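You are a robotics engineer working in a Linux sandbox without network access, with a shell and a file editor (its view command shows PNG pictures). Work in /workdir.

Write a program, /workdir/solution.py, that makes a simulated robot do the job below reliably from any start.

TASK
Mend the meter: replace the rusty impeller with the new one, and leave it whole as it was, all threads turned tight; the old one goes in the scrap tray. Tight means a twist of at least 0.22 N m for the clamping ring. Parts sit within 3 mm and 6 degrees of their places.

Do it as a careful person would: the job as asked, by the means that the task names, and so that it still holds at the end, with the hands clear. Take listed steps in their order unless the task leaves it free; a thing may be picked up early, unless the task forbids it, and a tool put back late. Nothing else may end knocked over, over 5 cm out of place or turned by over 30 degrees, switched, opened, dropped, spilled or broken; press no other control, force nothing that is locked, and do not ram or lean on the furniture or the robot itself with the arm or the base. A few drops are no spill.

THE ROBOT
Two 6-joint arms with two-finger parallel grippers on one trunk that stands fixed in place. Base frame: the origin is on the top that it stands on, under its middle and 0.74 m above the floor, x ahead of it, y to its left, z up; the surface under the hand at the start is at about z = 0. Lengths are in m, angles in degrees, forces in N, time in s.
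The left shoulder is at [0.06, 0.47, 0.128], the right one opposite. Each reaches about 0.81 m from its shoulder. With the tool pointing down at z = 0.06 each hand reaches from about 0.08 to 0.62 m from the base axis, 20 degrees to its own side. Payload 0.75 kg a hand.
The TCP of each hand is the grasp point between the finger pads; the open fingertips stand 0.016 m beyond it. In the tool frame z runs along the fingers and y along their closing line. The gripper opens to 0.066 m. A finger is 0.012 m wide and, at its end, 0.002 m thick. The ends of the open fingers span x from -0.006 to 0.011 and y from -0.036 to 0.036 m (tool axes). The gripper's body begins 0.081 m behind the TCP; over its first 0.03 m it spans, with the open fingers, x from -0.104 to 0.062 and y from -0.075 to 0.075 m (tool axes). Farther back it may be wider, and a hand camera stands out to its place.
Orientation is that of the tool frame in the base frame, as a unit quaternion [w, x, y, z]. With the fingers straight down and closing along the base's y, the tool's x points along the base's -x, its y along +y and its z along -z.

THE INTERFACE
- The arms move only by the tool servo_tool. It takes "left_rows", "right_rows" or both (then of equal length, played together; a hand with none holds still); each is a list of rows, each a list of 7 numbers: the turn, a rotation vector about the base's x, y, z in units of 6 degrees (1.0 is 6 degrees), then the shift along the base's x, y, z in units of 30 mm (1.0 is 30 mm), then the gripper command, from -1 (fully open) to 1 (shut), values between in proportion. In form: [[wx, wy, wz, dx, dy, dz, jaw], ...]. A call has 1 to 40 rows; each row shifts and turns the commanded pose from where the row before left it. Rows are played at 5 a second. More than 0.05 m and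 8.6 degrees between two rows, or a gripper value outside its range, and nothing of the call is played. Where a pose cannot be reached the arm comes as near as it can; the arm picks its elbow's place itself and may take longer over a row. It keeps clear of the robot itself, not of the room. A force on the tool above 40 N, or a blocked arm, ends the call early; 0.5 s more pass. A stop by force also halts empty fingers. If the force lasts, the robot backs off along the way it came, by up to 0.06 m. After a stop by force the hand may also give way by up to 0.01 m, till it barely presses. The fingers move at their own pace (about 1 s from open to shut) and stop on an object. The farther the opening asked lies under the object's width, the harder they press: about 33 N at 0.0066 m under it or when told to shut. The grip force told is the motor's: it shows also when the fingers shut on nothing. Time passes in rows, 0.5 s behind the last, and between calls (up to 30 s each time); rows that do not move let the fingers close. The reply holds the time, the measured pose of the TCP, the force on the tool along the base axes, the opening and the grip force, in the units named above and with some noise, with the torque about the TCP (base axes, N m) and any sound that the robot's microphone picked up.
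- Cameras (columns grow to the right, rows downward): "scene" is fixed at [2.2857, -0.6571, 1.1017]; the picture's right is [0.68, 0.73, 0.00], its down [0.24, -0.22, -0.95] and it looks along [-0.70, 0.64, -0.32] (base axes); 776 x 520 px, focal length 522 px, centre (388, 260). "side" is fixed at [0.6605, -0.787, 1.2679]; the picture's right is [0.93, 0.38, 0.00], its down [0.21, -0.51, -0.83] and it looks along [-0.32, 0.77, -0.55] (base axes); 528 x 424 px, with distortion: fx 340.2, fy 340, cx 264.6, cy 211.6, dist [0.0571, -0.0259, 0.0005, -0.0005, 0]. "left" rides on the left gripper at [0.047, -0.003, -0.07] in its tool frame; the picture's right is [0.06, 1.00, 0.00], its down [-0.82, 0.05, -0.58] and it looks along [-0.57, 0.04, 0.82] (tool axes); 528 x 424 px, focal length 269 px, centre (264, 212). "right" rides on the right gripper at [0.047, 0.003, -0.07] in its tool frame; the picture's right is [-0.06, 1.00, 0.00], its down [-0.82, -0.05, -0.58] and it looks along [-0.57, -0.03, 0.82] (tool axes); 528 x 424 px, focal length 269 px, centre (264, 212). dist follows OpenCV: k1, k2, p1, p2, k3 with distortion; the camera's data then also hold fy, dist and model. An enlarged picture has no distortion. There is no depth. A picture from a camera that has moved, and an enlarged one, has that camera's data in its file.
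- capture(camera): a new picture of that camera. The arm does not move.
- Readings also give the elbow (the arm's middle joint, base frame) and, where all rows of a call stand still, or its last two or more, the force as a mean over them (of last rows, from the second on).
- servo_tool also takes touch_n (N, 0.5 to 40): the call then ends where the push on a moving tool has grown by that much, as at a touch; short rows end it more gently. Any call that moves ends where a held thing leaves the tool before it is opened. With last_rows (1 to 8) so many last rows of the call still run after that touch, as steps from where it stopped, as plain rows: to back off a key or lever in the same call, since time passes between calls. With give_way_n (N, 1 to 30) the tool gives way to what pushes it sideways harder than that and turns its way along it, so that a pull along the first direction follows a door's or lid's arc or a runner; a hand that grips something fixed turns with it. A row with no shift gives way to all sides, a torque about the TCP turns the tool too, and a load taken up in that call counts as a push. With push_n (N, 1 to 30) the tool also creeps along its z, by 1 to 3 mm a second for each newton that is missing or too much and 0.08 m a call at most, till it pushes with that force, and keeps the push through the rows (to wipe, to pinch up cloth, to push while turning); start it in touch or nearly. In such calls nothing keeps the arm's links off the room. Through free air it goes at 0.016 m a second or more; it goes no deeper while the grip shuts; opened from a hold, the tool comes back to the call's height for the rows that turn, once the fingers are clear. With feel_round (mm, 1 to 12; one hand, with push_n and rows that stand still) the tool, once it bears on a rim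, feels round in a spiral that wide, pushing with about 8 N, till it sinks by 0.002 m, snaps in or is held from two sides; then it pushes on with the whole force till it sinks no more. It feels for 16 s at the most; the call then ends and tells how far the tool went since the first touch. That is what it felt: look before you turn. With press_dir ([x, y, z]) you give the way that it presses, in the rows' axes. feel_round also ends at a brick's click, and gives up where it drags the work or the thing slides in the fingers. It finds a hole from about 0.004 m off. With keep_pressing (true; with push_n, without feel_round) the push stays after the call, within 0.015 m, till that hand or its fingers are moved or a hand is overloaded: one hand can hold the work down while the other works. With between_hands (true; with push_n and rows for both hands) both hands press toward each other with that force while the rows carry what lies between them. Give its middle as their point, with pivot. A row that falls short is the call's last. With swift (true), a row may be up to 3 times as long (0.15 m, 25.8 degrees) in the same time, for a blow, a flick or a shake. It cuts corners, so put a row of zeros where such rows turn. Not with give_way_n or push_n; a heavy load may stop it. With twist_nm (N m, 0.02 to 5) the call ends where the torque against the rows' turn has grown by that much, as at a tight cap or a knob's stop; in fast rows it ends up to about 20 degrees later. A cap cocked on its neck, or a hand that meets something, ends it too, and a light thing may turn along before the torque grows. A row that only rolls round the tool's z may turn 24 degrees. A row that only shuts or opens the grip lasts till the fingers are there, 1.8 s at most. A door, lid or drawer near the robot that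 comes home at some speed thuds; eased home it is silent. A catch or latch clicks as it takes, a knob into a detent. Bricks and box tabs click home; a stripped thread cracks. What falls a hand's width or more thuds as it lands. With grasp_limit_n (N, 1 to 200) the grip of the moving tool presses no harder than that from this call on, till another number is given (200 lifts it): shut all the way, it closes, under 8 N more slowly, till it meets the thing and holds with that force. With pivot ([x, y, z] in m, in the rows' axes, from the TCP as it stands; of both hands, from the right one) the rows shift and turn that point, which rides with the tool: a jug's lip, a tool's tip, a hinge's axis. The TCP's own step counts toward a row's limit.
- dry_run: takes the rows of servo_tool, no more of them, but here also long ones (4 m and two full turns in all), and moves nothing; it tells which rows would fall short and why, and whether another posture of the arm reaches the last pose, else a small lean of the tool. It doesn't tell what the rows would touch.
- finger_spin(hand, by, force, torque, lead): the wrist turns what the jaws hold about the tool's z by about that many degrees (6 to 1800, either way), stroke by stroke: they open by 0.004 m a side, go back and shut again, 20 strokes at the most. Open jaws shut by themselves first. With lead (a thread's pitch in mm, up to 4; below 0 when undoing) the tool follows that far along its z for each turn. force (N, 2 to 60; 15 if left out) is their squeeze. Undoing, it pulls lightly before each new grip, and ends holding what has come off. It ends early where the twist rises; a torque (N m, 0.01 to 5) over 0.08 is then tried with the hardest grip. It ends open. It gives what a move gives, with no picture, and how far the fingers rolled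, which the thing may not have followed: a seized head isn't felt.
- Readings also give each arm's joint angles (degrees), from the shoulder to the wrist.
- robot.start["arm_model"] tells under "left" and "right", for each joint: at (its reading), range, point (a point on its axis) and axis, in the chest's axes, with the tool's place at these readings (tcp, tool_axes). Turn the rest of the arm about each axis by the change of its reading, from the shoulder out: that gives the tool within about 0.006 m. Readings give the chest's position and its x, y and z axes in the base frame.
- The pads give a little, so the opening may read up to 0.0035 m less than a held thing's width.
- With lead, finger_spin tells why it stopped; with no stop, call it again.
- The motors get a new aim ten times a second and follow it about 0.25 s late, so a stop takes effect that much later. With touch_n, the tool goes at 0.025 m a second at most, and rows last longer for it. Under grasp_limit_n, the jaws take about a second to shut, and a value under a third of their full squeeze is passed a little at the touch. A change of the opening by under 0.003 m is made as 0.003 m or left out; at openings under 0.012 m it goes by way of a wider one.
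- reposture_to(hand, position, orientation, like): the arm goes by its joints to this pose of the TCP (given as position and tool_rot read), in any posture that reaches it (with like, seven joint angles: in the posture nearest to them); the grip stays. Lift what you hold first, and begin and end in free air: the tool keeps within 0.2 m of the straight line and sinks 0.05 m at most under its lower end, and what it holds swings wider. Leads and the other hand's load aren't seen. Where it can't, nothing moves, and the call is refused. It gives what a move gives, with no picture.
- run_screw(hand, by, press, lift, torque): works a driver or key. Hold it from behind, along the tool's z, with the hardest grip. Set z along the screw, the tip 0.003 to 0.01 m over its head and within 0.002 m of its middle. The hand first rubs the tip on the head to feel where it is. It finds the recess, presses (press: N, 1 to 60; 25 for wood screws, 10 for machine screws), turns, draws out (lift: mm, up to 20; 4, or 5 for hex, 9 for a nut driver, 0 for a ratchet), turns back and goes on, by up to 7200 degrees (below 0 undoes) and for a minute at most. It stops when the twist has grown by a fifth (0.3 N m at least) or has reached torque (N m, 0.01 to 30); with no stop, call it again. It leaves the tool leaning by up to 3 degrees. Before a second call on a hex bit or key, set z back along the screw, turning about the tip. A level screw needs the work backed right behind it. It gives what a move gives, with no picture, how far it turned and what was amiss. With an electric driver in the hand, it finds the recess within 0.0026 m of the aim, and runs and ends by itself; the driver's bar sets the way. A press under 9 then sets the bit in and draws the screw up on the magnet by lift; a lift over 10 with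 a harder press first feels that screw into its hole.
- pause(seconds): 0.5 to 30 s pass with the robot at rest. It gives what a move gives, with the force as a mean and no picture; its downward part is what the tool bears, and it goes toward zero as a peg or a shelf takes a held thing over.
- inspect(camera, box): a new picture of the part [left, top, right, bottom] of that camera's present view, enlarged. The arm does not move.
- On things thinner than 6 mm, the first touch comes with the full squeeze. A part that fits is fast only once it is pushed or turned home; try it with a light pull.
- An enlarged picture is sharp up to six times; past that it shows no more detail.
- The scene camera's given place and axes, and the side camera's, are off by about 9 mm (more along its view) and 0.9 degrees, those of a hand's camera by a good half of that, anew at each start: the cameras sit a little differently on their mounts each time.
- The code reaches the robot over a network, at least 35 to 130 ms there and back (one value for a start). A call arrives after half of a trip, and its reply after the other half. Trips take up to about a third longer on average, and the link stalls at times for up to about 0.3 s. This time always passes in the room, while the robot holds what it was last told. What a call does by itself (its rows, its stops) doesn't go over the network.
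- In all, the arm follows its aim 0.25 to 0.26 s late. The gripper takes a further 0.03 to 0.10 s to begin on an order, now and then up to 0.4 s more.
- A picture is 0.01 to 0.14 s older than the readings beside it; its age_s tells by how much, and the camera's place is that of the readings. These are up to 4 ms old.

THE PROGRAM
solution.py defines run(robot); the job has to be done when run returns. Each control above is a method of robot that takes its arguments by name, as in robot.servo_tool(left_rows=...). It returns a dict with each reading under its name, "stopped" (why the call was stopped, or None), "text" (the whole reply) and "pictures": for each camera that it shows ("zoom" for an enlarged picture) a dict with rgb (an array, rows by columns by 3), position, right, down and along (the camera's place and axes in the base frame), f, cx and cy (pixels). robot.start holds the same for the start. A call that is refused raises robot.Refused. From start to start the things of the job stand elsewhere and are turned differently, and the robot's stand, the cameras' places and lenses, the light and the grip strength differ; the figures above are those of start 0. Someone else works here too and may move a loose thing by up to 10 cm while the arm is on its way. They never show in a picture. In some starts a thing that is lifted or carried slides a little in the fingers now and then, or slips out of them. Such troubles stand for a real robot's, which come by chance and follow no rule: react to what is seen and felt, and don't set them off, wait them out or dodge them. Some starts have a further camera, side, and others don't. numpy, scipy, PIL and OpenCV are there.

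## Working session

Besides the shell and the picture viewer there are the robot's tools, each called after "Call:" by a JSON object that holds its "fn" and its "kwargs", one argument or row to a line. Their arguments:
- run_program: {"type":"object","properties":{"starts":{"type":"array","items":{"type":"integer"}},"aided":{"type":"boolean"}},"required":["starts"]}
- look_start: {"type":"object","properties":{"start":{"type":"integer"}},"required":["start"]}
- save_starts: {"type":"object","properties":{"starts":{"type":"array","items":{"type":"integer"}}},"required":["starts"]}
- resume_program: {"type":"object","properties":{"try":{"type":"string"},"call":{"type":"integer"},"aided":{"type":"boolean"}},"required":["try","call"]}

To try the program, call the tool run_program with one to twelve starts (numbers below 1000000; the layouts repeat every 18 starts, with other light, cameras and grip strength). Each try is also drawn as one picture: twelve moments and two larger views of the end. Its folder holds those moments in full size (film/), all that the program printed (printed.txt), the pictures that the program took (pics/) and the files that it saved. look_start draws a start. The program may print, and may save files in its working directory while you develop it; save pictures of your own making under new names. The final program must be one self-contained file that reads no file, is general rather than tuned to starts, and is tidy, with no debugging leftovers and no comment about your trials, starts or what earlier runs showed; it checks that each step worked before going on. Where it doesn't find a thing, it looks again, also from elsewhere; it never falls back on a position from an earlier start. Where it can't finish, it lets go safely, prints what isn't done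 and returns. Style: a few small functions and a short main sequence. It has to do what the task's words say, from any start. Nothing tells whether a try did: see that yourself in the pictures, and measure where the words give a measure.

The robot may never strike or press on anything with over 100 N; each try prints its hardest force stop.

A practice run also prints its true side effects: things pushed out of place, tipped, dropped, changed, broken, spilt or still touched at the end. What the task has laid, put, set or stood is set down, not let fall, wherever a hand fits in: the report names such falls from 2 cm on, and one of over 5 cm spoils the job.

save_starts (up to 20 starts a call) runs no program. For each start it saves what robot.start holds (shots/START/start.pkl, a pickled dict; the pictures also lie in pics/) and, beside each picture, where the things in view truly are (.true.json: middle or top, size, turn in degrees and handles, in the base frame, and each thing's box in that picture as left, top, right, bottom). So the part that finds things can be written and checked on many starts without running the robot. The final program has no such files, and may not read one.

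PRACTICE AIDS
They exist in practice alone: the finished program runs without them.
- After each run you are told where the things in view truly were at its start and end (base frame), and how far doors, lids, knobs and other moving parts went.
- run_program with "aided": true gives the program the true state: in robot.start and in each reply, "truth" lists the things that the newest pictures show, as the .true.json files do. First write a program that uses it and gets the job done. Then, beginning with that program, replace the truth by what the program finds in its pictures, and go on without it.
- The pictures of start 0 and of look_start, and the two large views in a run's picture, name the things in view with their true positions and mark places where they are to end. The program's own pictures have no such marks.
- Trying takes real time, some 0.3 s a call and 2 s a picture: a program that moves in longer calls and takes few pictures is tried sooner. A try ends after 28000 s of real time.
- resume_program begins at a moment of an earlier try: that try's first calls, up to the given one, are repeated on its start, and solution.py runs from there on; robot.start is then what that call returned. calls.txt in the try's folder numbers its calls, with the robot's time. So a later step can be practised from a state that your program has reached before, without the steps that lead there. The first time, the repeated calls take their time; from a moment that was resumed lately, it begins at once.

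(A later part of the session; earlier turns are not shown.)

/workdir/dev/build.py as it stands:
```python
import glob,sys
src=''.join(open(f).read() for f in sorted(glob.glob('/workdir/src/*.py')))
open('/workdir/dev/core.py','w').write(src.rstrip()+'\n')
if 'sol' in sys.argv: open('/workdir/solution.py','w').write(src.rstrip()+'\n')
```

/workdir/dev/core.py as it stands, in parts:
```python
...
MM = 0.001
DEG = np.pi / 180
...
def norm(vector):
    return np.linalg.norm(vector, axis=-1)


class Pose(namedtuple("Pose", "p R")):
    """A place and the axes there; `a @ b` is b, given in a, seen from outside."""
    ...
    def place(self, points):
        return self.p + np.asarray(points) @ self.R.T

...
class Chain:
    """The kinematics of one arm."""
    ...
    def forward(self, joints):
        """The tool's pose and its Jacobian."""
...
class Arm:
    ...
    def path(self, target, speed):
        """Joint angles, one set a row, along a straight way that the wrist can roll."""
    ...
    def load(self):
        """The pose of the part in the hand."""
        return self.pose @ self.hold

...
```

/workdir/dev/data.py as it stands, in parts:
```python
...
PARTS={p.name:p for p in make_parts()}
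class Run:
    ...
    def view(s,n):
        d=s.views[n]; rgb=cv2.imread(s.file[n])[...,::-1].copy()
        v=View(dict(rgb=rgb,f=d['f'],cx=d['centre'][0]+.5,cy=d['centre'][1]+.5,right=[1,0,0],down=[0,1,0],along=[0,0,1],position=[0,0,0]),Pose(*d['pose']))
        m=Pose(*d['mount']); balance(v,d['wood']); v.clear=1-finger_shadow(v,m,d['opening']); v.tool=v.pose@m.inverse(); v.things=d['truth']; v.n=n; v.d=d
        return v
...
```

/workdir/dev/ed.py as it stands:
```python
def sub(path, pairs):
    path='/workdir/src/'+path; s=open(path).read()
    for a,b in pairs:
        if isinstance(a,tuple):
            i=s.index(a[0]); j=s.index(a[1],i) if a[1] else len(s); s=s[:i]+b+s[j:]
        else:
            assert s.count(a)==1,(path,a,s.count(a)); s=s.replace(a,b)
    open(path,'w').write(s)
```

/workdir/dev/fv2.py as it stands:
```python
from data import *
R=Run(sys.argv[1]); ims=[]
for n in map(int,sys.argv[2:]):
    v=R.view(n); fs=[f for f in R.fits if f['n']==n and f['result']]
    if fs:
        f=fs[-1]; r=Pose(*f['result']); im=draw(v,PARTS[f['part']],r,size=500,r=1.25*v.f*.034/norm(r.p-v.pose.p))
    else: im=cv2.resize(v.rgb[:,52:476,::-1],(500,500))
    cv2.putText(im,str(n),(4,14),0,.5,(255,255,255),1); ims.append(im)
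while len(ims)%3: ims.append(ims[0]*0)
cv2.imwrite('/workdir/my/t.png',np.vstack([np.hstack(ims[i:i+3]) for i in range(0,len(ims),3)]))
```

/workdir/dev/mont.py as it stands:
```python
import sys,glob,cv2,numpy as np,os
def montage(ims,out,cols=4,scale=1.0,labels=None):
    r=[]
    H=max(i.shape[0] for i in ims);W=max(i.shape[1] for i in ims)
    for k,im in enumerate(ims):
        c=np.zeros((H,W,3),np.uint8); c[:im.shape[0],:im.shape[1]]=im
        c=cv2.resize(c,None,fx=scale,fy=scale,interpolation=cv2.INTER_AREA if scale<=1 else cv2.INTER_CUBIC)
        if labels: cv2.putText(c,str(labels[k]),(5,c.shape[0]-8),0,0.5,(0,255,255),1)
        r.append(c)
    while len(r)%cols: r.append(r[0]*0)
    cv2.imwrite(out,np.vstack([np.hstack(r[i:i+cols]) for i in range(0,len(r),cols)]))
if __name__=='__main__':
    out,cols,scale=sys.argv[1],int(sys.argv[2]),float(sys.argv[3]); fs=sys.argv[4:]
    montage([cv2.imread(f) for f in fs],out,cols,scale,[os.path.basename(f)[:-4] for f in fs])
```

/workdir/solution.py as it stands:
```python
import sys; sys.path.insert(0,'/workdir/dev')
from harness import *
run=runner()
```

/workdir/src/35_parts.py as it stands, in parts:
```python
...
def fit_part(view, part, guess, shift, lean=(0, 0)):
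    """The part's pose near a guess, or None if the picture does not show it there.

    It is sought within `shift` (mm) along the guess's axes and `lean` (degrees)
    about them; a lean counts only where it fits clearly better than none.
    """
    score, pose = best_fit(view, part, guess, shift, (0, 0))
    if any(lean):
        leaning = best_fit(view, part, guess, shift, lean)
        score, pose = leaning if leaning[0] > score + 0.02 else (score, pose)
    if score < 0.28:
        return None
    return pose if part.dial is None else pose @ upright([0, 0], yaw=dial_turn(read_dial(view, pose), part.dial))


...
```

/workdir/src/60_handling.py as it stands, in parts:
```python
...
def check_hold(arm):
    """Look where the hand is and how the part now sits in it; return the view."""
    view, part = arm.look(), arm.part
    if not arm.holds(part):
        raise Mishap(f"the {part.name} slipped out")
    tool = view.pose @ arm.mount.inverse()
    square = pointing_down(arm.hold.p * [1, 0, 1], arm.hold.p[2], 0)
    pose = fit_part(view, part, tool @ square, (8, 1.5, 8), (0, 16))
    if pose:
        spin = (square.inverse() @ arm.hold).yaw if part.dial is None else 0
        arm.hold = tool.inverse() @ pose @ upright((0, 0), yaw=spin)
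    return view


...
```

```bash
cd /workdir && awk '$1>=288 && $1<=335' runs/038_start119/log.txt | cut -c1-150 | grep -v look; cd dev; python3 fv2.py 038_start119 293 303 307 312 316 320; cp ../my/t.png ../my/t2.png; python3 fv2.py 038_start121 380 384 390; python3 -c "
import cv2,numpy as np
cv2.imwrite('/workdir/my/t.png',cv2.resize(np.vstack([cv2.imread('/workdir/my/t2.png'),cv2.imread('/workdir/my/t.png')]),None,fx=.8,fy=.8))" || awk '$1>=370 && $1<=395' ../runs/038_start121/log.txt | grep FIT
```

```text
 288  413.5     FIT new impeller pic 288 [0.54] step [ 3.3 -1.7  0.   0.   0.   0. ] err [-5.7 -3.7  0. ] tilt 0.0/0 yaw -0/20.0
 289  415.3       glide r miss [-1.2 -0.2 -1.6 -0.1 -0.1  0. ] p[110.2   4.1  94.3] wr-39 F[ 1.2 14.1  0.5] T0.05 w31.5
 290  416.3       glide r miss [-0.4  0.  -1.2 -0.2 -0.1 -0.1] p[110.9   4.3  86.9] wr-39 F[ 0.2 -0.7  3.4] T0.02 w31.5
 291  417.3       glide r miss [ 0.8  0.7  1.9 -0.1 -0.  -0.1] p[112.1   5.   83.9] wr-39 F[-0.8  1.6  3.5] T-0.03 w31.5
 292  417.3     FIT new impeller pic 292 [0.53] step [0.1 0.4 0.  0.  0.  0. ] err [-5.6 -3.4  0. ] tilt 0.0/0 yaw -0/20.0
 293  419.0       glide r miss [ 0.8 -1.4 -0.   0.3 -0.2 -0.2] p[112.2   3.2  69.1] wr-39 F[1.8 1.6 3.4] T-0.12 w31.5
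 294  419.9       glide r miss [-0.4 -0.1 -0.5  0.2 -0.1 -0. ] p[111.    4.6  60. ] wr-39 F[0.8 2.8 3.8] T-0.02 w31.5
 295  420.9       glide r miss [-0.5 -0.2 -0.2 -0.  -0.1  0.1] p[110.9   4.5  55.8] wr-39 F[0.1 0.1 3.9] T-0.09 w31.5
 296  421.9       glide r miss [-0.2  0.4  1.1 -0.  -0.1  0.1] p[111.2   5.1  53.1] wr-39 F[0.3 1.4 3.3] T-0.04 w31.5
 297  423.2       set_opening r 0 p[111.3   4.8  51.8] wr-39 F[-0.9 -3.6  4. ] T-0.08 w11.5
 298  424.4      glide r miss [0.5 0.7 0.3 0.1 0.  0.1] p[111.7   5.5  72.1] wr-39 F[-0.9  0.1 -5.1] T0.07 w11.5
 299  425.8      glide r miss [ 0.6  0.2 -1.4  0.3  0.  -0.1] p[111.9   5.  144.6] wr-39 F[ 0.1 -0.4 -5.7] T0.08 w11.5
 299  425.8   put right new impeller ([ 169.4 -104.6   80. ] y-0 t0.0)
 299  425.8    lower right ([ 169.4 -104.6   80. ] y-0 t0.0)
 300  426.7       glide r miss [ 1.3 -1.1 -0.6  0.1  0.1 -0.3] p[169.3  10.9 145.4] wr-32 F[ -4.5 -13.1  -2.9] T-0.05 w11.5
 301  428.1       glide r miss [-0.5 -0.4  4.3  0.4  0.  -0. ] p[ 168.9 -105.1  150.3] wr-28 F[ 2.2 10.2  1.1] T-0.08 w11.5
 302  428.9       glide r miss [-0.7 -0.9 -0.7 -0.1 -0.1  0.5] p[ 168.6 -105.5  145.1] wr-28 F[1.7 0.8 2.9] T0.05 w11.5
 303  428.9     FIT new impeller pic 303 [0.41 0.44] step [ 1.7  1.2  1.3 -3.8  3.7 -0. ] err [-3.8 -2.4  0.6] tilt 5.1/0 yaw 46/20.0
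 304  430.8       glide r miss [-0.5  0.9  0.5 -0.   0.4  0.3] p[ 167.3 -104.8  134.1] wr-28 F[3.4 8.7 0.8] T0.11 w11.5
 305  431.7       glide r miss [-0.2  0.1  0.2  0.2 -0.3 -0.1] p[ 167.6 -105.6  128.4] wr-29 F[1.6 0.3 3.2] T0.09 w11.5
 306  432.7       glide r miss [-0.2  0.9 -0.5  0.2 -0.2 -0.1] p[ 167.6 -104.8  121.8] wr-29 F[0.6 1.2 4.1] T0.08 w11.5
 307  432.7     FIT new impeller pic 307 [0.41 0.46] step [ 2.4  2.1 -1.3 -7.   7.  -0. ] err [-3.7 -1.9 -0.8] tilt 4.3/6 yaw 45/19.0
 308  434.8       glide r miss [ 1.2 -0.6 -0.3 -0.1 -0.1  0.1] p[ 166.9 -108.6  113.7] wr-28 F[ 2.1  9.  -0.3] T0.03 w11.5
 309  435.8       glide r miss [-0.5  0.8  0.4 -0.1  0.1  0.1] p[ 165.2 -107.2  106.1] wr-29 F[1.7 1.1 3.3] T0.06 w11.5
 310  436.7       glide r miss [ 0.1  0.1  6.3  0.1 -0.1  0. ] p[ 165.8 -107.9  104.4] wr-29 F[-1.4 -2.1 16.5] T0.04 w11.5
 311  438.3       push r 3 p[ 165.5 -109.4  103.2] wr-29 F[-0.3 -2.9  5. ] T0.06 w11.5
 311  438.3     settle right ([ 169.4 -104.6   80. ] y-0 t0.0)
 312  438.3      FIT new impeller pic 312 [0.32 0.43] step [ -1.2  -0.6   7.4 -10.1  10.2  -0. ] err [-7.  -3.3  6.6] tilt 4.7/10 yaw 45/19.0
 313  440.1        glide r miss [-2.1 -1.5  0.  -0.1  0.3 -0.1] p[ 165.4 -108.6  103. ] wr-29 F[1.1 4.8 2.5] T0.03 w11.5
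 314  441.3        glide r miss [ 0.1  0.9  8.8  0.9 -0.2  0. ] p[ 167.6 -106.2  103.8] wr-29 F[-4.7 -8.7 20.1] T-0.11 w11.5
 315  442.9        push r 3 p[ 168.5 -105.4  104.2] wr-29 F[-2.4 -6.6  7.2] T0.02 w11.5
 316  442.9      FIT new impeller pic 316 [0.35 0.63] step [-1.6 -2.  -6.4 -7.1  7.2  0.1] err [-4.1 -1.9 -0.7] tilt 5.1/5 yaw 45/19.0
 317  444.8        glide r miss [ 1.1  2.8  1.5  0.2 -0.  -0. ] p[ 171.2 -102.   105.9] wr-30 F[-3.5 -8.3  1.4] T-0.06 w11.5
 318  445.9        glide r miss [ 0.7  2.6  7.7  0.9 -0.2  0. ] p[ 170.8 -102.2  105.6] wr-30 F[ 0.2 -1.2 19. ] T0.1 w11.5
 319  447.5        push r 3 p[ 170.  -104.4  105.4] wr-30 F[-0.1 -2.1  6.6] T0.02 w11.5
 320  447.5      FIT new impeller pic 320 [0.33 0.59] step [ 0.  -0.2 -1.2 -5.2  5.4  0. ] err [-4.1 -1.7 -1.2] tilt 2.8/2 yaw 44/18.0
 321  449.3        glide r miss [ 1.5  0.4  0.3  0.3 -0.3 -0.2] p[ 170.4 -103.2  105.4] wr-30 F[-2.8 -6.9  1.4] T-0.08 w11.5
 322  450.2        glide r miss [ 1.1  0.5  7.7  0.2 -0.1 -0.1] p[ 170.  -103.1  105.1] wr-30 F[-0.1 -1.8 18.4] T-0.01 w11.5
 323  451.8        push r 3 p[ 167.5 -106.   101.8] wr-30 F[ 0.6 -1.5  2.3] T-0.01 w11.5
 324  451.8      FIT new impeller pic 324 [0.32 0.57] step [-0.3 -0.3  1.4 -3.7  4.  -0. ] err [-4.7 -2.2 -0.2] tilt 1.1/2 yaw 43/16.0
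 325  453.5        glide r miss [-0.5  0.6 -0.6  0.1 -0.4  0.4] p[ 167.5 -104.2  101.3] wr-30 F[-2.5 -8.9 -2.2] T-0.02 w11.5
 326  454.5        glide r miss [0.1 0.2 1.9 0.2 0.1 0.3] p[ 168.1 -104.5   95.2] wr-30 F[-0.7  0.7  3.5] T0.07 w11.5
 327  455.4        glide r miss [ 0.1  0.9 -0.4  0.2 -0.1  0. ] p[ 168.1 -103.8   86.9] wr-31 F[ 0.1 -0.8  3.9] T0.07 w11.5
 328  456.4        glide r miss [-0.  -0.4 -0.1  0.2  0.1 -0.1] p[ 168.  -105.2   82.3] wr-31 F[0.4 0.9 3.4] T0.07 w11.5
 329  457.4        glide r miss [-0.5 -0.8  0.1  0.2  0.2 -0.3] p[ 167.5 -105.6   78. ] wr-31 F[1.3 1.5 4.3] T0.08 w11.5
 330  458.9        push r 3 p[ 167.6 -105.4   77.8] wr-31 F[1.  0.8 6. ] T0.07 w11.5
 330  458.9    let_go right 0.045
 331  460.1       set_opening r 0.032 p[ 167.7 -105.5   77.5] wr-31 F[-0.3  1.5  3.9] T0.0 w31.5
 332  461.2       glide r miss [-0.8 -0.3 -0.6  0.3  0.2  0.1] p[ 166.9 -105.8   96.9] wr-31 F[-0.6  0.6 -6.3] T-0.05 w31.5
 333  462.2       glide r miss [ 0.4  0.4 -0.8  0.1 -0.4 -0.3] p[ 168.  -105.1  121.6] wr-31 F[-3.4 -7.8 -1.6] T-0.06 w31.5
 333  462.2    confirm right new impeller ([ 169.4 -104.6   80. ] y-0 t0.0)
 334  462.2     FIT new impeller pic 334 [0.52 0.53] step [1. 1. 0. 0. 0. 0.] err [-4.4 -2.3  0. ] tilt 0.0/0 yaw -0/15.0
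 334  462.2  CKPT 6 334
 334  462.2  refit plate
 334  462.2   pick right plate ([ 169.4 -104.6   86. ] y46 t0.0)
 334  462.2    make_way right
 335  462.2    take_hold right plate ([0. 0. 0.] y15 t0.0)Traceback (most recent call last):
  File "/workdir/dev/fv2.py", line 4, in <module>
    v=R.view(n); fs=[f for f in R.fits if f['n']==n and f['result']]
  File "/workdir/dev/data.py", line 15, in view
    d=s.views[n]; rgb=cv2.imread(s.file[n])[...,::-1].copy()
      ~~~~~~~^^^
KeyError: 293
Traceback (most recent call last):
  File "/workdir/dev/fv2.py", line 4, in <module>
    v=R.view(n); fs=[f for f in R.fits if f['n']==n and f['result']]
  File "/workdir/dev/data.py", line 15, in view
    d=s.views[n]; rgb=cv2.imread(s.file[n])[...,::-1].copy()
      ~~~~~~~^^^
KeyError: 384
```

```bash
cd /workdir/dev; awk '$1>=370 && $1<=395' ../runs/038_start121/log.txt | grep FIT | cut -c1-150; python3 fv2.py 038_start119 292 303 307 312 316 320; cp ../my/t.png ../my/t2.png; python3 fv2.py 038_start121 380; python3 -c "
import cv2,numpy as np
cv2.imwrite('/workdir/my/t.png',cv2.resize(np.vstack([cv2.imread('/workdir/my/t2.png'),cv2.imread('/workdir/my/t.png')]),None,fx=.8,fy=.8))"
```

```text
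 370  591.4     FIT register pic 370 [0.55] step [ 0.3  0.2  0.   0.   0.  -1. ] err [5.1 3.3 0. ] tilt 0.0/0 yaw 45/-134.0
 380  603.9     FIT register pic 380 [0.44 0.33] step [ -0.5   1.3 -16.9   0.6  -0.5 135. ] err [3.9 2.3 2.1] tilt 0.3/0 yaw 44/-135.0
 382  606.0     FIT register pic 382 [0.57 0.57] step [ -0.   -0.9  -2.1  -0.4  -0.8 134.5] err [ 3.9  1.4 -0.3] tilt 0.4/1 yaw 44/-135.0
 390  615.6     FIT register pic 390 [0.6  0.61] step [0.1 0.  0.  0.  0.  0.5] err [ 3.7  0.6 -0. ] tilt 0.0/0 yaw 45/-134.0
 393  619.7     FIT hood pic 393 [0.74] step [-0.3 -0.   0.   0.   0.   0. ] err [ 4.4 -1.2  0. ] tilt 0.0/0 yaw 45/-134.0
```

View /workdir/my/t.png

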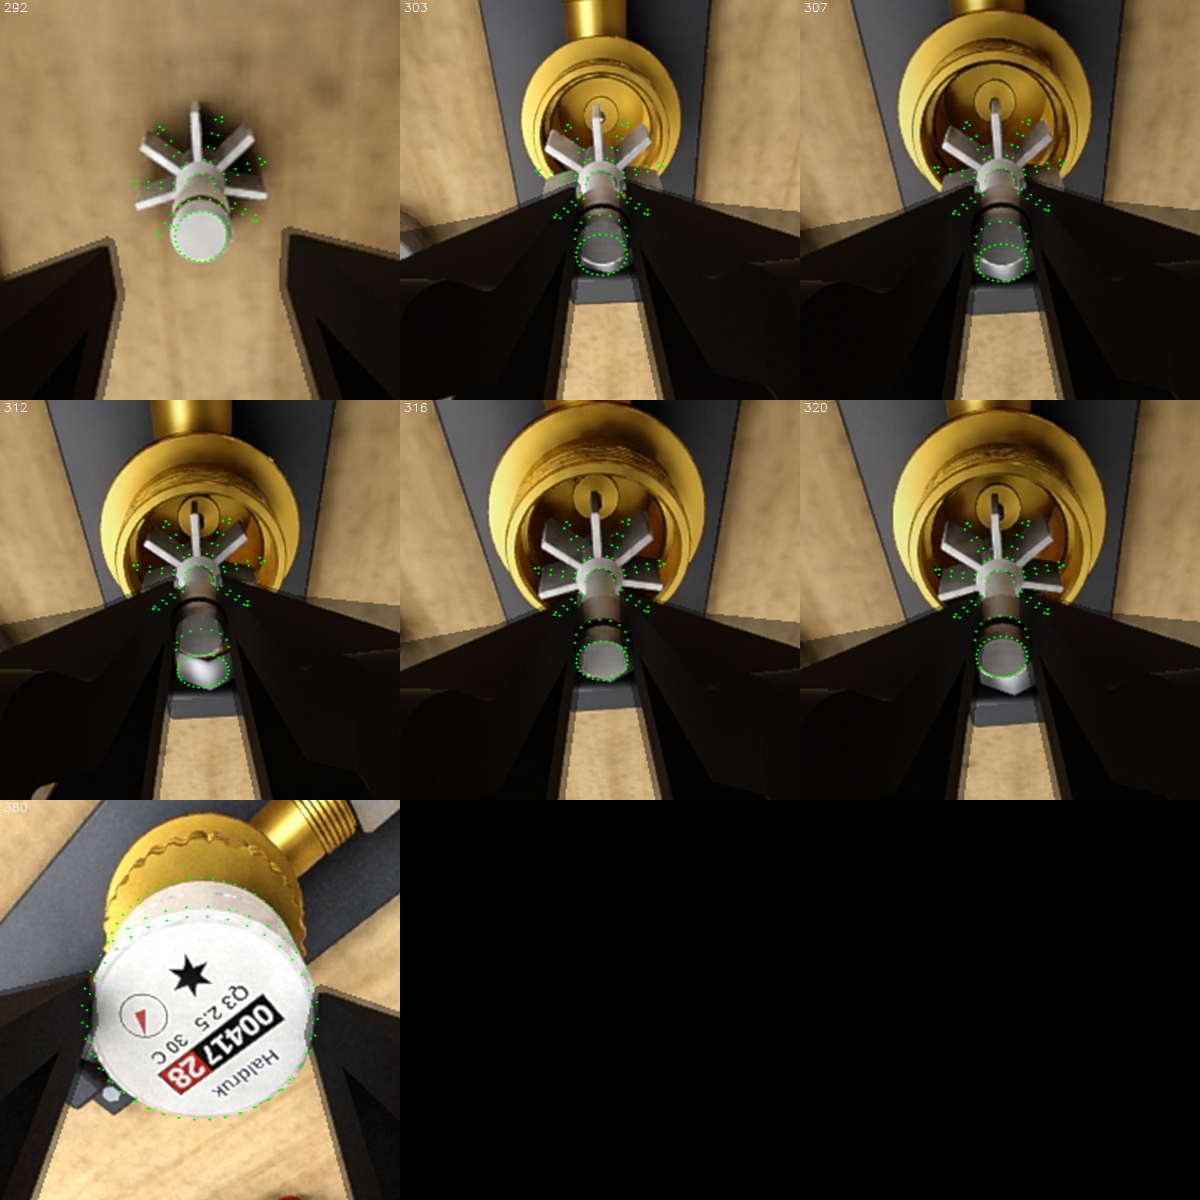

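```bash
cd /workdir && python3 - <<'E'
import sys; sys.path.insert(0,'dev')
from ed import sub
sub('35_parts.py',[("leaning[0] > score + 0.02 else","leaning[0] > score + (0.08 if part.vaned else 0.02) else")])
E
python3 dev/build.py; cat > dev/t1.py <<'E'
from data import *
import collections
from multiprocessing import Pool
def job(d):
    rng=np.random.default_rng(1); out=[]
    R=Run(os.path.basename(d)); done=set()
    for f in R.fits:
        if f['args'] and tuple(f['args'][0])==(8,1.5,8) and f['result'] and f['part'] not in done and rng.random()<.5:
            done.add(f['part']); v=R.view(f['n']); p=PARTS[f['part']]; g=Pose(*f['guess']); old=Pose(*f['result'])
            a=rng.uniform(0,6.28); s=rng.uniform(6,16)*MM
            for k,g2 in enumerate((g,Pose(old.p+g.R@[s*np.cos(a),0,abs(s*np.sin(a))],g.R))):
              row=[]
              for sh in (8,1.5,8),(14,1.5,16):
                r=fit_part(v,p,g2,sh,(0,16)); foot=lambda q:q.place([0,0,-p.grip])
                row.append(norm(foot(r)-foot(old))*1e3 if r else 99)
              out.append((p.name,k,*row))
    return out
if __name__=='__main__':
    res=sum(Pool(2).map(job,sorted(glob.glob('/workdir/runs/038*'))),[])
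    for n in PARTS:
      for k in 0,1:
        a=np.array([r[2:] for r in res if r[:2]==(n,k)]); print(n,k,'old',np.sort(a[:,0])[-4:].round(1),'new',np.sort(a[:,1])[-4:].round(1),len(a))
E
cd dev; nproc; time python3 t1.py
```

```text
2
hood 0 old [0. 0. 0. 0.] new [0.1 0.1 0.1 0.3] 12
hood 1 old [0.1 0.2 0.5 0.5] new [0.1 0.1 0.1 0.1] 12
register 0 old [0. 0. 0. 0.] new [0.1 0.1 0.1 0.2] 12
register 1 old [0.  0.1 0.1 0.1] new [0.1 0.1 0.1 0.2] 12
ring 0 old [0. 0. 0. 0.] new [0.1 0.2 0.2 0.2] 12
ring 1 old [0.1 0.1 0.1 0.3] new [0.1 0.1 0.2 0.2] 12
plate 0 old [0. 0. 0. 0.] new [0.1 0.1 0.2 0.2] 12
plate 1 old [0.5 0.5 0.8 1. ] new [0.1 0.1 0.2 0.4] 12
rusty impeller 0 old [0. 0. 0. 0.] new [0.3 0.4 0.4 0.5] 12
rusty impeller 1 old [0.6 0.6 0.6 0.9] new [0.3 0.3 0.4 0.8] 12
new impeller 0 old [0.  0.  0.  1.9] new [0.6 0.7 0.9 1.9] 12
new impeller 1 old [0.4 0.5 1.3 2. ] new [0.7 0.7 0.8 1.9] 12
real	1m41.403s
user	3m7.002s
sys	0m10.701s
```

```bash
cd /workdir && python3 - <<'E'
import sys; sys.path.insert(0,'dev')
from ed import sub
sub('60_handling.py',[("(8, 1.5, 8), (0, 16))","(14, 1.5, 16), (0, 16))")])
E
python3 dev/build.py; python3 - <<'E'
import pickle
V=pickle.load(open('/workdir/runs/035_start115/views.pkl','rb'))
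print([v['truth'].get('ring') for v in V['views'] if v['n']==445])
s=pickle.load(open('/workdir/shots/0/start.pkl','rb')); print(s['arm_model']['right']['range'])
E
```

```text
[{'name': 'clamping ring', 'centre': [0.279, -0.07, 0.041], 'size': [0.058, 0.058, 0.016], 'yaw': -69.0, 'tilt': 121, 'foot_top_z': [0.012, 0.07]}]
[[-175.0, 175.0], [-104.0, 70.0], [0.0, 0.0], [2.0, 178.0], [-175.0, 175.0], [-105.0, 126.0], [-175.0, 175.0]]
```

Call:
{"fn": "run_program", "kwargs": {
  "starts": [131,132,133,134,135,136,137,138,139,140,141,142],
  "aided": true
}}

```text
start 131: the program crashed; ended at 0 s after 0 calls; force stops 0; side effects: none; picture: runs/039_start131/film.png
truly, at the start (base frame, m): new impeller middle [0.067, -0.067, 0.025], turned 90.0 degrees; meter register middle [0.173, -0.103, 0.087], turned 45.0 degrees; meter hood middle [0.173, -0.103, 0.077], turned 45.0 degrees; scrap tray middle [0.113, 0.156, 0.015], turned 45.0 degrees
truly, at the end (base frame, m): new impeller middle [0.067, -0.067, 0.025], turned 90.0 degrees; meter register middle [0.173, -0.103, 0.087], turned 45.0 degrees; meter hood middle [0.173, -0.103, 0.077], turned 45.0 degrees; scrap tray middle [0.113, 0.156, 0.015], turned 45.0 degrees
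Traceback (most recent call last):
  File "/workdir/dev/harness.py", line 94, in run
    else: shop=Shop(robot)
               ~~~~^^^^^^^
  File "/workdir/dev/core.py", line 814, in __init__
    self.arms = [Arm(robot, name, self.bench) for name in ("left", "right")]
                 ~~~^^^^^^^^^^^^^^^^^^^^^^^^^
  File "/workdir/dev/core.py", line 576, in __init__
    self.read(robot.start)
    ~~~~~~~~~^^^^^^^^^^^^^
  File "/workdir/dev/core.py", line 584, in read
    self.joints = self.chain.inverse(self.told, np.radians(reply[self.name + "_joint angles"])[JOINTS])
                  ~~~~~~~~~~~~~~~~~~^^^^^^^^^^^^^^^^^^^^^^^^^^^^^^^^^^^^^^^^^^^^^^^^^^^^^^^^^^^^^^^^^^^
  File "/workdir/dev/core.py", line 556, in inverse
    raise Trouble("a place lies out of the arm's reach")
core.Trouble: a place lies out of the arm's reach

start 132: the program ran to its end; ended at 654 s after 445 calls; force stops 0; side effects: none; picture: runs/039_start132/film.png
truly, at the start (base frame, m): new impeller middle [0.124, -0.029, 0.025], turned 13.0 degrees; meter register middle [0.245, 0.05, 0.087], turned 90.0 degrees; meter hood middle [0.245, 0.05, 0.077], turned 90.0 degrees; scrap top [0.02, 0.19, 0.004], turned 90.0 degrees; scrap tray middle [0.02, 0.19, 0.015], turned 90.0 degrees
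truly, at the end (base frame, m): new impeller middle [0.246, 0.05, 0.053], turned 14.0 degrees; meter register middle [0.246, 0.049, 0.087], turned 88.0 degrees; meter hood middle [0.245, 0.05, 0.077], turned 89.0 degrees; rusty impeller middle [0.012, 0.194, 0.029], turned 90.0 degrees; scrap top [0.02, 0.19, 0.004], turned 90.0 degrees
The meter is mended.

start 133: the program ran to its end; ended at 723 s after 483 calls; force stops 0; side effects: none; picture: runs/039_start133/film.png
truly, at the start (base frame, m): new impeller middle [0.141, -0.071, 0.025], turned 142.0 degrees; meter register middle [0.245, 0.0, 0.087], turned 90.0 degrees; meter hood middle [0.245, 0.0, 0.077], turned 90.0 degrees; scrap top [0.02, 0.14, 0.004], turned 90.0 degrees; scrap tray middle [0.02, 0.14, 0.015], turned 90.0 degrees
truly, at the end (base frame, m): meter register middle [0.245, 0.0, 0.087], turned 92.0 degrees; meter hood middle [0.245, 0.0, 0.077], turned 93.0 degrees; rusty impeller middle [0.011, 0.139, 0.029], turned 90.0 degrees; scrap top [0.02, 0.14, 0.004], turned 90.0 degrees
Trying again: stopped in row 2 (right hand): the held thing left the tool
The meter is mended.

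start 134: the program ran to its end; ended at 660 s after 444 calls; force stops 0; side effects: none; picture: runs/039_start134/film.png
truly, at the start (base frame, m): new impeller middle [0.146, -0.039, 0.025], turned -76.0 degrees; meter register middle [0.18, -0.244, 0.087], turned -45.0 degrees; meter hood middle [0.18, -0.244, 0.077], turned -45.0 degrees; scrap top [0.438, -0.184, 0.004], turned -45.0 degrees; scrap tray middle [0.438, -0.184, 0.015], turned -45.0 degrees
truly, at the end (base frame, m): new impeller middle [0.18, -0.244, 0.053], turned -76.0 degrees; meter register middle [0.18, -0.244, 0.087], turned -45.0 degrees; meter hood middle [0.18, -0.244, 0.077], turned -45.0 degrees; rusty impeller middle [0.442, -0.184, 0.029], turned -45.0 degrees; scrap top [0.438, -0.184, 0.004], turned -45.0 degrees; scrap tray middle [0.438, -0.184, 0.015], turned -45.0 degrees
The meter is mended.

start 135: the program ran to its end; ended at 721 s after 492 calls; force stops 0; side effects: none; picture: runs/039_start135/film.png
truly, at the start (base frame, m): new impeller middle [0.025, -0.224, 0.025], turned -89.0 degrees; meter register middle [0.245, 0.0, 0.087], turned 90.0 degrees; meter hood middle [0.245, 0.0, 0.077], turned 90.0 degrees; scrap top [0.02, 0.14, 0.004], turned 90.0 degrees; scrap tray middle [0.02, 0.14, 0.015], turned 90.0 degrees
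truly, at the end (base frame, m): new impeller middle [0.245, -0.001, 0.053], turned -88.0 degrees; meter register middle [0.245, 0.0, 0.087], turned 87.0 degrees; meter hood middle [0.245, 0.0, 0.077], turned 90.0 degrees; rusty impeller middle [0.013, 0.141, 0.029], turned 90.0 degrees; scrap top [0.02, 0.14, 0.004], turned 90.0 degrees
Trying again: the plate is not where it was
The meter is mended.

start 136: the program crashed; ended at 7 s after 5 calls; force stops 0; side effects: none; picture: runs/039_start136/film.png
truly, at the start (base frame, m): new impeller middle [0.366, 0.035, 0.025], turned -153.0 degrees; meter register middle [0.245, 0.05, 0.087], turned 90.0 degrees; meter hood middle [0.245, 0.05, 0.077], turned 90.0 degrees; scrap top [0.02, 0.19, 0.004], turned 90.0 degrees; scrap tray middle [0.02, 0.19, 0.015], turned 90.0 degrees
truly, at the end (base frame, m): new impeller middle [0.366, 0.035, 0.025], turned -153.0 degrees; meter register middle [0.245, 0.05, 0.087], turned 90.0 degrees; meter hood middle [0.245, 0.05, 0.077], turned 90.0 degrees; scrap top [0.02, 0.19, 0.004], turned 90.0 degrees; scrap tray middle [0.02, 0.19, 0.015], turned 90.0 degrees
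Stopped: a place lies out of the arm's reach. Not done: lay_aside hood, lay_aside register, lay_aside ring, lay_aside plate, scrap rusty impeller, refit new impeller, refit plate, refit ring, refit register, refit hood
Traceback (most recent call last):
  File "/workdir/dev/harness.py", line 104, in run
    try: core.run(robot)
         ~~~~~~~~^^^^^^^
  File "/workdir/dev/core.py", line 1357, in run
    shop.make_way()
    ~~~~~~~~~~~~~^^
  File "/workdir/dev/harness.py", line 38, in g
    try: r=f(*a,**k)
           ~^^^^^^^^
  File "/workdir/dev/core.py", line 927, in make_way
    self.travel(arm, pointing_down(place, HIGH, arm.chain.bearing(place)), HIGH)
    ~~~~~~~~~~~^^^^^^^^^^^^^^^^^^^^^^^^^^^^^^^^^^^^^^^^^^^^^^^^^^^^^^^^^^^^^^^^^
  File "/workdir/dev/core.py", line 914, in travel
    arm.rise(height)
    ~~~~~~~~^^^^^^^^
  File "/workdir/dev/core.py", line 720, in rise
    self.glide(start.raised(0.02), 0.04)
    ~~~~~~~~~~^^^^^^^^^^^^^^^^^^^^^^^^^^
  File "/workdir/dev/harness.py", line 38, in g
    try: r=f(*a,**k)
           ~^^^^^^^^
  File "/workdir/dev/core.py", line 703, in glide
    self.play(aims + [after + self.lead(after - before) for before, after in zip(path, path[1:])])
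    ~~~~~~~~~^^^^^^^^^^^^^^^^^^^^^^^^^^^^^^^^^^^^^^^^^^^^^^^^^^^^^^^^^^^^^^^^^^^^^^^^^^^^^^^^^^^^^
  File "/workdir/dev/core.py", line 667, in play
    sag = self.chain.inverse(poses[0], self.joints) - aims[0]
          ~~~~~~~~~~~~~~~~~~^^^^^^^^^^^^^^^^^^^^^^^
  File "/workdir/dev/core.py", line 556, in inverse
    raise Trouble("a place lies out of the arm's reach")
core.Trouble: a place lies out of the arm's reach

start 137: the program ran to its end; ended at 794 s after 536 calls; force stops 0; side effects: none; picture: runs/039_start137/film.png
truly, at the start (base frame, m): meter register middle [0.173, -0.103, 0.087], turned 45.0 degrees; meter hood middle [0.173, -0.103, 0.077], turned 45.0 degrees; scrap top [0.113, 0.156, 0.004], turned 45.0 degrees; scrap tray middle [0.113, 0.156, 0.015], turned 45.0 degrees
truly, at the end (base frame, m): sealing plate middle [0.173, -0.103, 0.07], turned 46.0 degrees; meter register middle [0.173, -0.102, 0.087], turned 46.0 degrees; meter hood middle [0.173, -0.103, 0.077], turned 45.0 degrees; rusty impeller middle [0.109, 0.153, 0.029], turned 43.0 degrees; scrap top [0.113, 0.156, 0.004], turned 45.0 degrees
Trying again: the rusty impeller is not where it was
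The meter is mended.

start 138: the program ran to its end; ended at 657 s after 435 calls; force stops 0; side effects: none; picture: runs/039_start138/film.png
truly, at the start (base frame, m): new impeller middle [0.126, -0.04, 0.025], turned 89.0 degrees; meter register middle [0.18, -0.244, 0.087], turned -45.0 degrees; meter hood middle [0.18, -0.244, 0.077], turned -45.0 degrees; scrap top [0.438, -0.184, 0.004], turned -45.0 degrees
truly, at the end (base frame, m): new impeller middle [0.18, -0.242, 0.053], turned 89.0 degrees; meter register middle [0.18, -0.243, 0.087], turned -42.0 degrees; meter hood middle [0.18, -0.244, 0.077], turned -45.0 degrees; rusty impeller middle [0.441, -0.184, 0.029], turned -45.0 degrees; scrap top [0.438, -0.184, 0.004], turned -45.0 degrees; scrap tray middle [0.438, -0.184, 0.015], turned -45.0 degrees
The meter is mended.

start 139: the program ran to its end; ended at 642 s after 439 calls; force stops 0; side effects: none; picture: runs/039_start139/film.png
truly, at the start (base frame, m): new impeller middle [0.31, 0.193, 0.025], turned -112.0 degrees; meter register middle [0.18, 0.244, 0.087], turned -135.0 degrees; meter hood middle [0.18, 0.244, 0.077], turned -135.0 degrees; scrap top [0.24, -0.014, 0.004], turned -135.0 degrees
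truly, at the end (base frame, m): new impeller middle [0.18, 0.242, 0.053], turned -113.0 degrees; meter register middle [0.18, 0.244, 0.087], turned -132.0 degrees; meter hood middle [0.18, 0.244, 0.077], turned -135.0 degrees; rusty impeller middle [0.241, -0.013, 0.029], turned -135.0 degrees; scrap top [0.24, -0.014, 0.004], turned -135.0 degrees
The meter is mended.

start 140: the program ran to its end; ended at 703 s after 481 calls; force stops 0; side effects: none; picture: runs/039_start140/film.png
truly, at the start (base frame, m): new impeller middle [0.136, -0.109, 0.025], turned -7.0 degrees; meter register middle [0.11, -0.244, 0.087], turned -45.0 degrees; meter hood middle [0.11, -0.244, 0.077], turned -45.0 degrees; scrap top [0.368, -0.184, 0.004], turned -45.0 degrees; scrap tray middle [0.368, -0.184, 0.015], turned -45.0 degrees
truly, at the end (base frame, m): meter register middle [0.11, -0.243, 0.087], turned -44.0 degrees; meter hood middle [0.11, -0.244, 0.077], turned -45.0 degrees; rusty impeller middle [0.367, -0.183, 0.029], turned -45.0 degrees; scrap top [0.368, -0.184, 0.004], turned -45.0 degrees; scrap tray middle [0.368, -0.184, 0.015], turned -45.0 degrees
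Trying again: the new impeller is not where it was
The meter is mended.

start 141: the program ran to its end; ended at 760 s after 488 calls; force stops 0; side effects: none; picture: runs/039_start141/film.png
truly, at the start (base frame, m): new impeller middle [0.095, 0.03, 0.025], turned -147.0 degrees; meter register middle [0.245, 0.0, 0.087], turned 90.0 degrees; meter hood middle [0.245, 0.0, 0.077], turned 90.0 degrees; scrap top [0.02, 0.14, 0.004], turned 90.0 degrees; scrap tray middle [0.02, 0.14, 0.015], turned 90.0 degrees
truly, at the end (base frame, m): new impeller middle [0.243, 0.0, 0.053], turned -147.0 degrees; meter register middle [0.245, 0.001, 0.087], turned 91.0 degrees; clamping ring middle [0.245, 0.0, 0.066], turned 84.0 degrees; meter hood middle [0.245, 0.0, 0.077], turned 94.0 degrees; rusty impeller middle [0.012, 0.14, 0.029], turned 91.0 degrees; scrap top [0.02, 0.14, 0.004], turned 90.0 degrees
Trying again: the ring is not where it was
The meter is mended.

start 142: the program crashed; ended at 690 s after 449 calls; force stops 0; side effects: none; picture: runs/039_start142/film.png
truly, at the start (base frame, m): new impeller middle [0.039, -0.191, 0.025], turned 97.0 degrees; meter register middle [0.245, 0.0, 0.087], turned 90.0 degrees; meter hood middle [0.245, 0.0, 0.077], turned 90.0 degrees; scrap top [0.02, 0.14, 0.004], turned 90.0 degrees; scrap tray middle [0.02, 0.14, 0.015], turned 90.0 degrees
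truly, at the end (base frame, m): new impeller middle [0.246, 0.001, 0.053], turned 97.0 degrees; meter register middle [0.245, 0.0, 0.087], turned 89.0 degrees; meter hood middle [0.245, 0.0, 0.077], turned 89.0 degrees; rusty impeller middle [0.013, 0.143, 0.029], turned 90.0 degrees; scrap top [0.02, 0.14, 0.004], turned 90.0 degrees; scrap tray middle [0.02, 0.14, 0.015], turned 90.0 degrees
The meter is mended.
Traceback (most recent call last):
  File "/workdir/dev/harness.py", line 104, in run
    try: core.run(robot)
         ~~~~~~~~^^^^^^^
  File "/workdir/dev/core.py", line 1357, in run
    shop.make_way()
    ~~~~~~~~~~~~~^^
  File "/workdir/dev/harness.py", line 38, in g
    try: r=f(*a,**k)
           ~^^^^^^^^
  File "/workdir/dev/core.py", line 927, in make_way
    self.travel(arm, pointing_down(place, HIGH, arm.chain.bearing(place)), HIGH)
    ~~~~~~~~~~~^^^^^^^^^^^^^^^^^^^^^^^^^^^^^^^^^^^^^^^^^^^^^^^^^^^^^^^^^^^^^^^^^
  File "/workdir/dev/core.py", line 918, in travel
    arm.glide(pointing_down(place, z, yaw))
    ~~~~~~~~~^^^^^^^^^^^^^^^^^^^^^^^^^^^^^^
  File "/workdir/dev/harness.py", line 38, in g
    try: r=f(*a,**k)
           ~^^^^^^^^
  File "/workdir/dev/core.py", line 703, in glide
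    self.play(aims + [after + self.lead(after - before) for before, after in zip(path, path[1:])])
    ~~~~~~~~~^^^^^^^^^^^^^^^^^^^^^^^^^^^^^^^^^^^^^^^^^^^^^^^^^^^^^^^^^^^^^^^^^^^^^^^^^^^^^^^^^^^^^
  File "/workdir/dev/core.py", line 667, in play
    sag = self.chain.inverse(poses[0], self.joints) - aims[0]
          ~~~~~~~~~~~~~~~~~~^^^^^^^^^^^^^^^^^^^^^^^
  File "/workdir/dev/core.py", line 556, in inverse
    raise Trouble("a place lies out of the arm's reach")
core.Trouble: a place lies out of the arm's reach
```

```bash
cd /workdir; python3 dev/sm.py 039 2>&1 | cut -c1-170 | grep -v "File\|Traceback"
```

```text
    L=open(d+'/log.txt').read().split('\n'); print('==',os.path.basename(d),L[-2].split('END')[-1]); step=''; tw=[]; slides=0; insettle=False; fz=0
                                                                            ~^^^^
IndexError: list index out of range
```

```bash
cd /workdir; tail -42 runs/039_start136/log.txt | head -8 | cut -c1-150; grep -B4 Traceback runs/039_start142/log.txt | cut -c1-150; cat > dev/t1.py <<'E'
from data import *
for k in 0,5,8:
  s=pickle.load(open(f'/workdir/shots/{k}/start.pkl','rb'))
  for n in 'left','right':
    c=Chain(s['arm_model'][n],np.array(s['chest position']))
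    w=c.tool.place([0,0,-.2]); print(n,np.degrees(c.at),c.points[[1,2,4]].round(4).tolist(),w, norm(c.points[2]-c.points[1])+norm(w-c.points[2]))
for e in (2,8,11,15,20,25,30,35,40):
    q=c.at.copy(); q[2]=e*DEG; print(e,round(norm(c.forward(q)[0].place([0,0,-.2])-c.shoulder),4),end='; ')
E
cd dev; python3 t1.py
```

```text
   2    2.4      glide l miss [ 0.3  1.5 -0.8  0.2 -0.   0.2] p[340.8 244.4 319.2] wr39 F[-7.5  6.1 -7.1] T0.09 w66.0
   3    4.0      glide l miss [-2.2 -0.3  3.2 -0.  -0.2 -0.8] p[217.8 219.7 323.2] wr57 F[ 4.3 -6.6  6.5] T-0.14 w66.0
   3    4.0     XX Trouble a place lies out of the arm's reach
   3    4.0  PRINT Stopped: a place lies out of the arm's reach. Not done: lay_aside hood, lay_aside register, lay_aside ring, lay_aside plate, scrap 
   3    4.0  give_up
   3    4.0  make_way
   4    6.4     glide l miss [-0.3 -0.9 -0.7 -0.  -0.2  1.3] p[299.7 449.1 322.5] wr2 F[-5.9 -0.4 -6.5] T0.17 w66.0
   5    7.2     glide l miss [ 0.5  0.4  1.5 -0.2 -0.2 -0.3] p[300.5 450.4 321.5] wr-0 F[ 5.5 -2.   5.3] T0.14 w66.0
 447  685.1  make_way
 448  687.4     glide l miss [ 0.2  0.1 -1.2 -0.2 -0.1  0. ] p[249.5   1.1 164.1] wr8 F[-4.7 11.6 -4.3] T-0.01 w66.0
 449  689.5     glide l miss [-23.8  52.8   3.   -0.6  -0.4  -0.5] p[225.4  53.8 323. ] wr8 F[ 4.4 -8.   3.8] T0.07 w66.0
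 449  689.5    XX Trouble a place lies out of the arm's reach
 449  689.5  Traceback (most recent call last):
left [51.   12.26 69.52  0.02 99.46 50.68] [[0.0601, 0.47, 0.1279], [0.1368, 0.3753, 0.4084], [0.3237, 0.1445, 0.4513]] [0.3236 0.1445 0.4516] 0.6058893522244688
right [ 59.9   11.54  63.14   0.11 106.57  59.43] [[0.0601, -0.47, 0.1279], [0.1195, -0.3676, 0.41], [0.2646, -0.1173, 0.4892]] [ 0.2644 -0.1173  0.4895] 0.6058854532089835
left [ -0.28 -19.06  91.16   0.04 109.01  -0.32] [[0.0601, 0.47, 0.128], [0.0184, 0.4698, 0.431], [0.3039, 0.4712, 0.5233]] [0.3038 0.4712 0.5236] 0.6058762937225648
right [ 36.25  -7.81  74.35   0.03 114.52  36.09] [[0.0601, -0.47, 0.128], [0.0748, -0.4592, 0.4333], [0.2967, -0.2965, 0.5528]] [ 0.2967 -0.2965  0.5531] 0.6059019364127576
left [  0.02  -2.82  82.75  -0.1  101.24  -0.35] [[0.0598, 0.4701, 0.128], [0.1045, 0.4701, 0.4306], [0.3999, 0.47, 0.4831]] [0.3998 0.47   0.4834] 0.6058789844815472
right [ 20.24 -18.98  97.89  -0.07 101.9   20.08] [[0.0598, -0.4699, 0.128], [0.0211, -0.4842, 0.4311], [0.2973, -0.3823, 0.4888]] [ 0.2972 -0.3823  0.4891] 0.6058493108433528
2 0.6039; 8 0.6056; 11 0.6058; 15 0.6055; 20 0.6041; 25 0.6015; 30 0.5978; 35 0.5929; 40 0.5869; 
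```

Call:
{"fn": "save_starts", "kwargs": {
  "starts": [131,136]
}}

```text
shots/131: start.pkl, pics/000_scene.true.json, pics/000_right.true.json, pics/000_left.true.json, pics/000_side.true.json
shots/136: start.pkl, pics/000_scene.true.json, pics/000_right.true.json, pics/000_left.true.json, pics/000_side.true.json
```

```bash
cd /workdir/dev; cat > t1.py <<'E'
from data import *
for k in sorted(os.listdir('/workdir/shots'),key=int):
  s=pickle.load(open(f'/workdir/shots/{k}/start.pkl','rb')); o=[]
  for n in 'left','right':
    c=Chain(s['arm_model'][n],np.array(s['chest position']))
    o.append((np.round(s[n+'_position'],2).tolist(),round(s[n+'_joint angles'][3]),round(float(norm(c.tool.place([0,0,-.2])-c.shoulder)),3)))
  if int(k)>100 or min(x[1] for x in o)<50: print(k,o)
E
python3 t1.py; ls ../shots | wc -l
```

```text
4 [([0.31, 0.17, 0.25], 77, 0.51), ([0.34, -0.09, 0.25], 47, 0.577)]
6 [([0.34, 0.24, 0.25], 83, 0.492), ([0.29, -0.03, 0.25], 33, 0.595)]
10 [([0.27, 0.22, 0.31], 79, 0.504), ([0.29, -0.02, 0.25], 19, 0.605)]
11 [([0.29, 0.03, 0.25], 37, 0.591), ([0.4, -0.44, 0.25], 88, 0.474)]
15 [([0.32, 0.14, 0.25], 69, 0.531), ([0.28, -0.08, 0.29], 46, 0.579)]
131 [([0.29, 0.02, 0.25], 10, 0.606), ([0.32, -0.27, 0.32], 76, 0.511)]
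136 [([0.34, 0.24, 0.25], 84, 0.488), ([0.28, -0.04, 0.29], 19, 0.605)]
20
```

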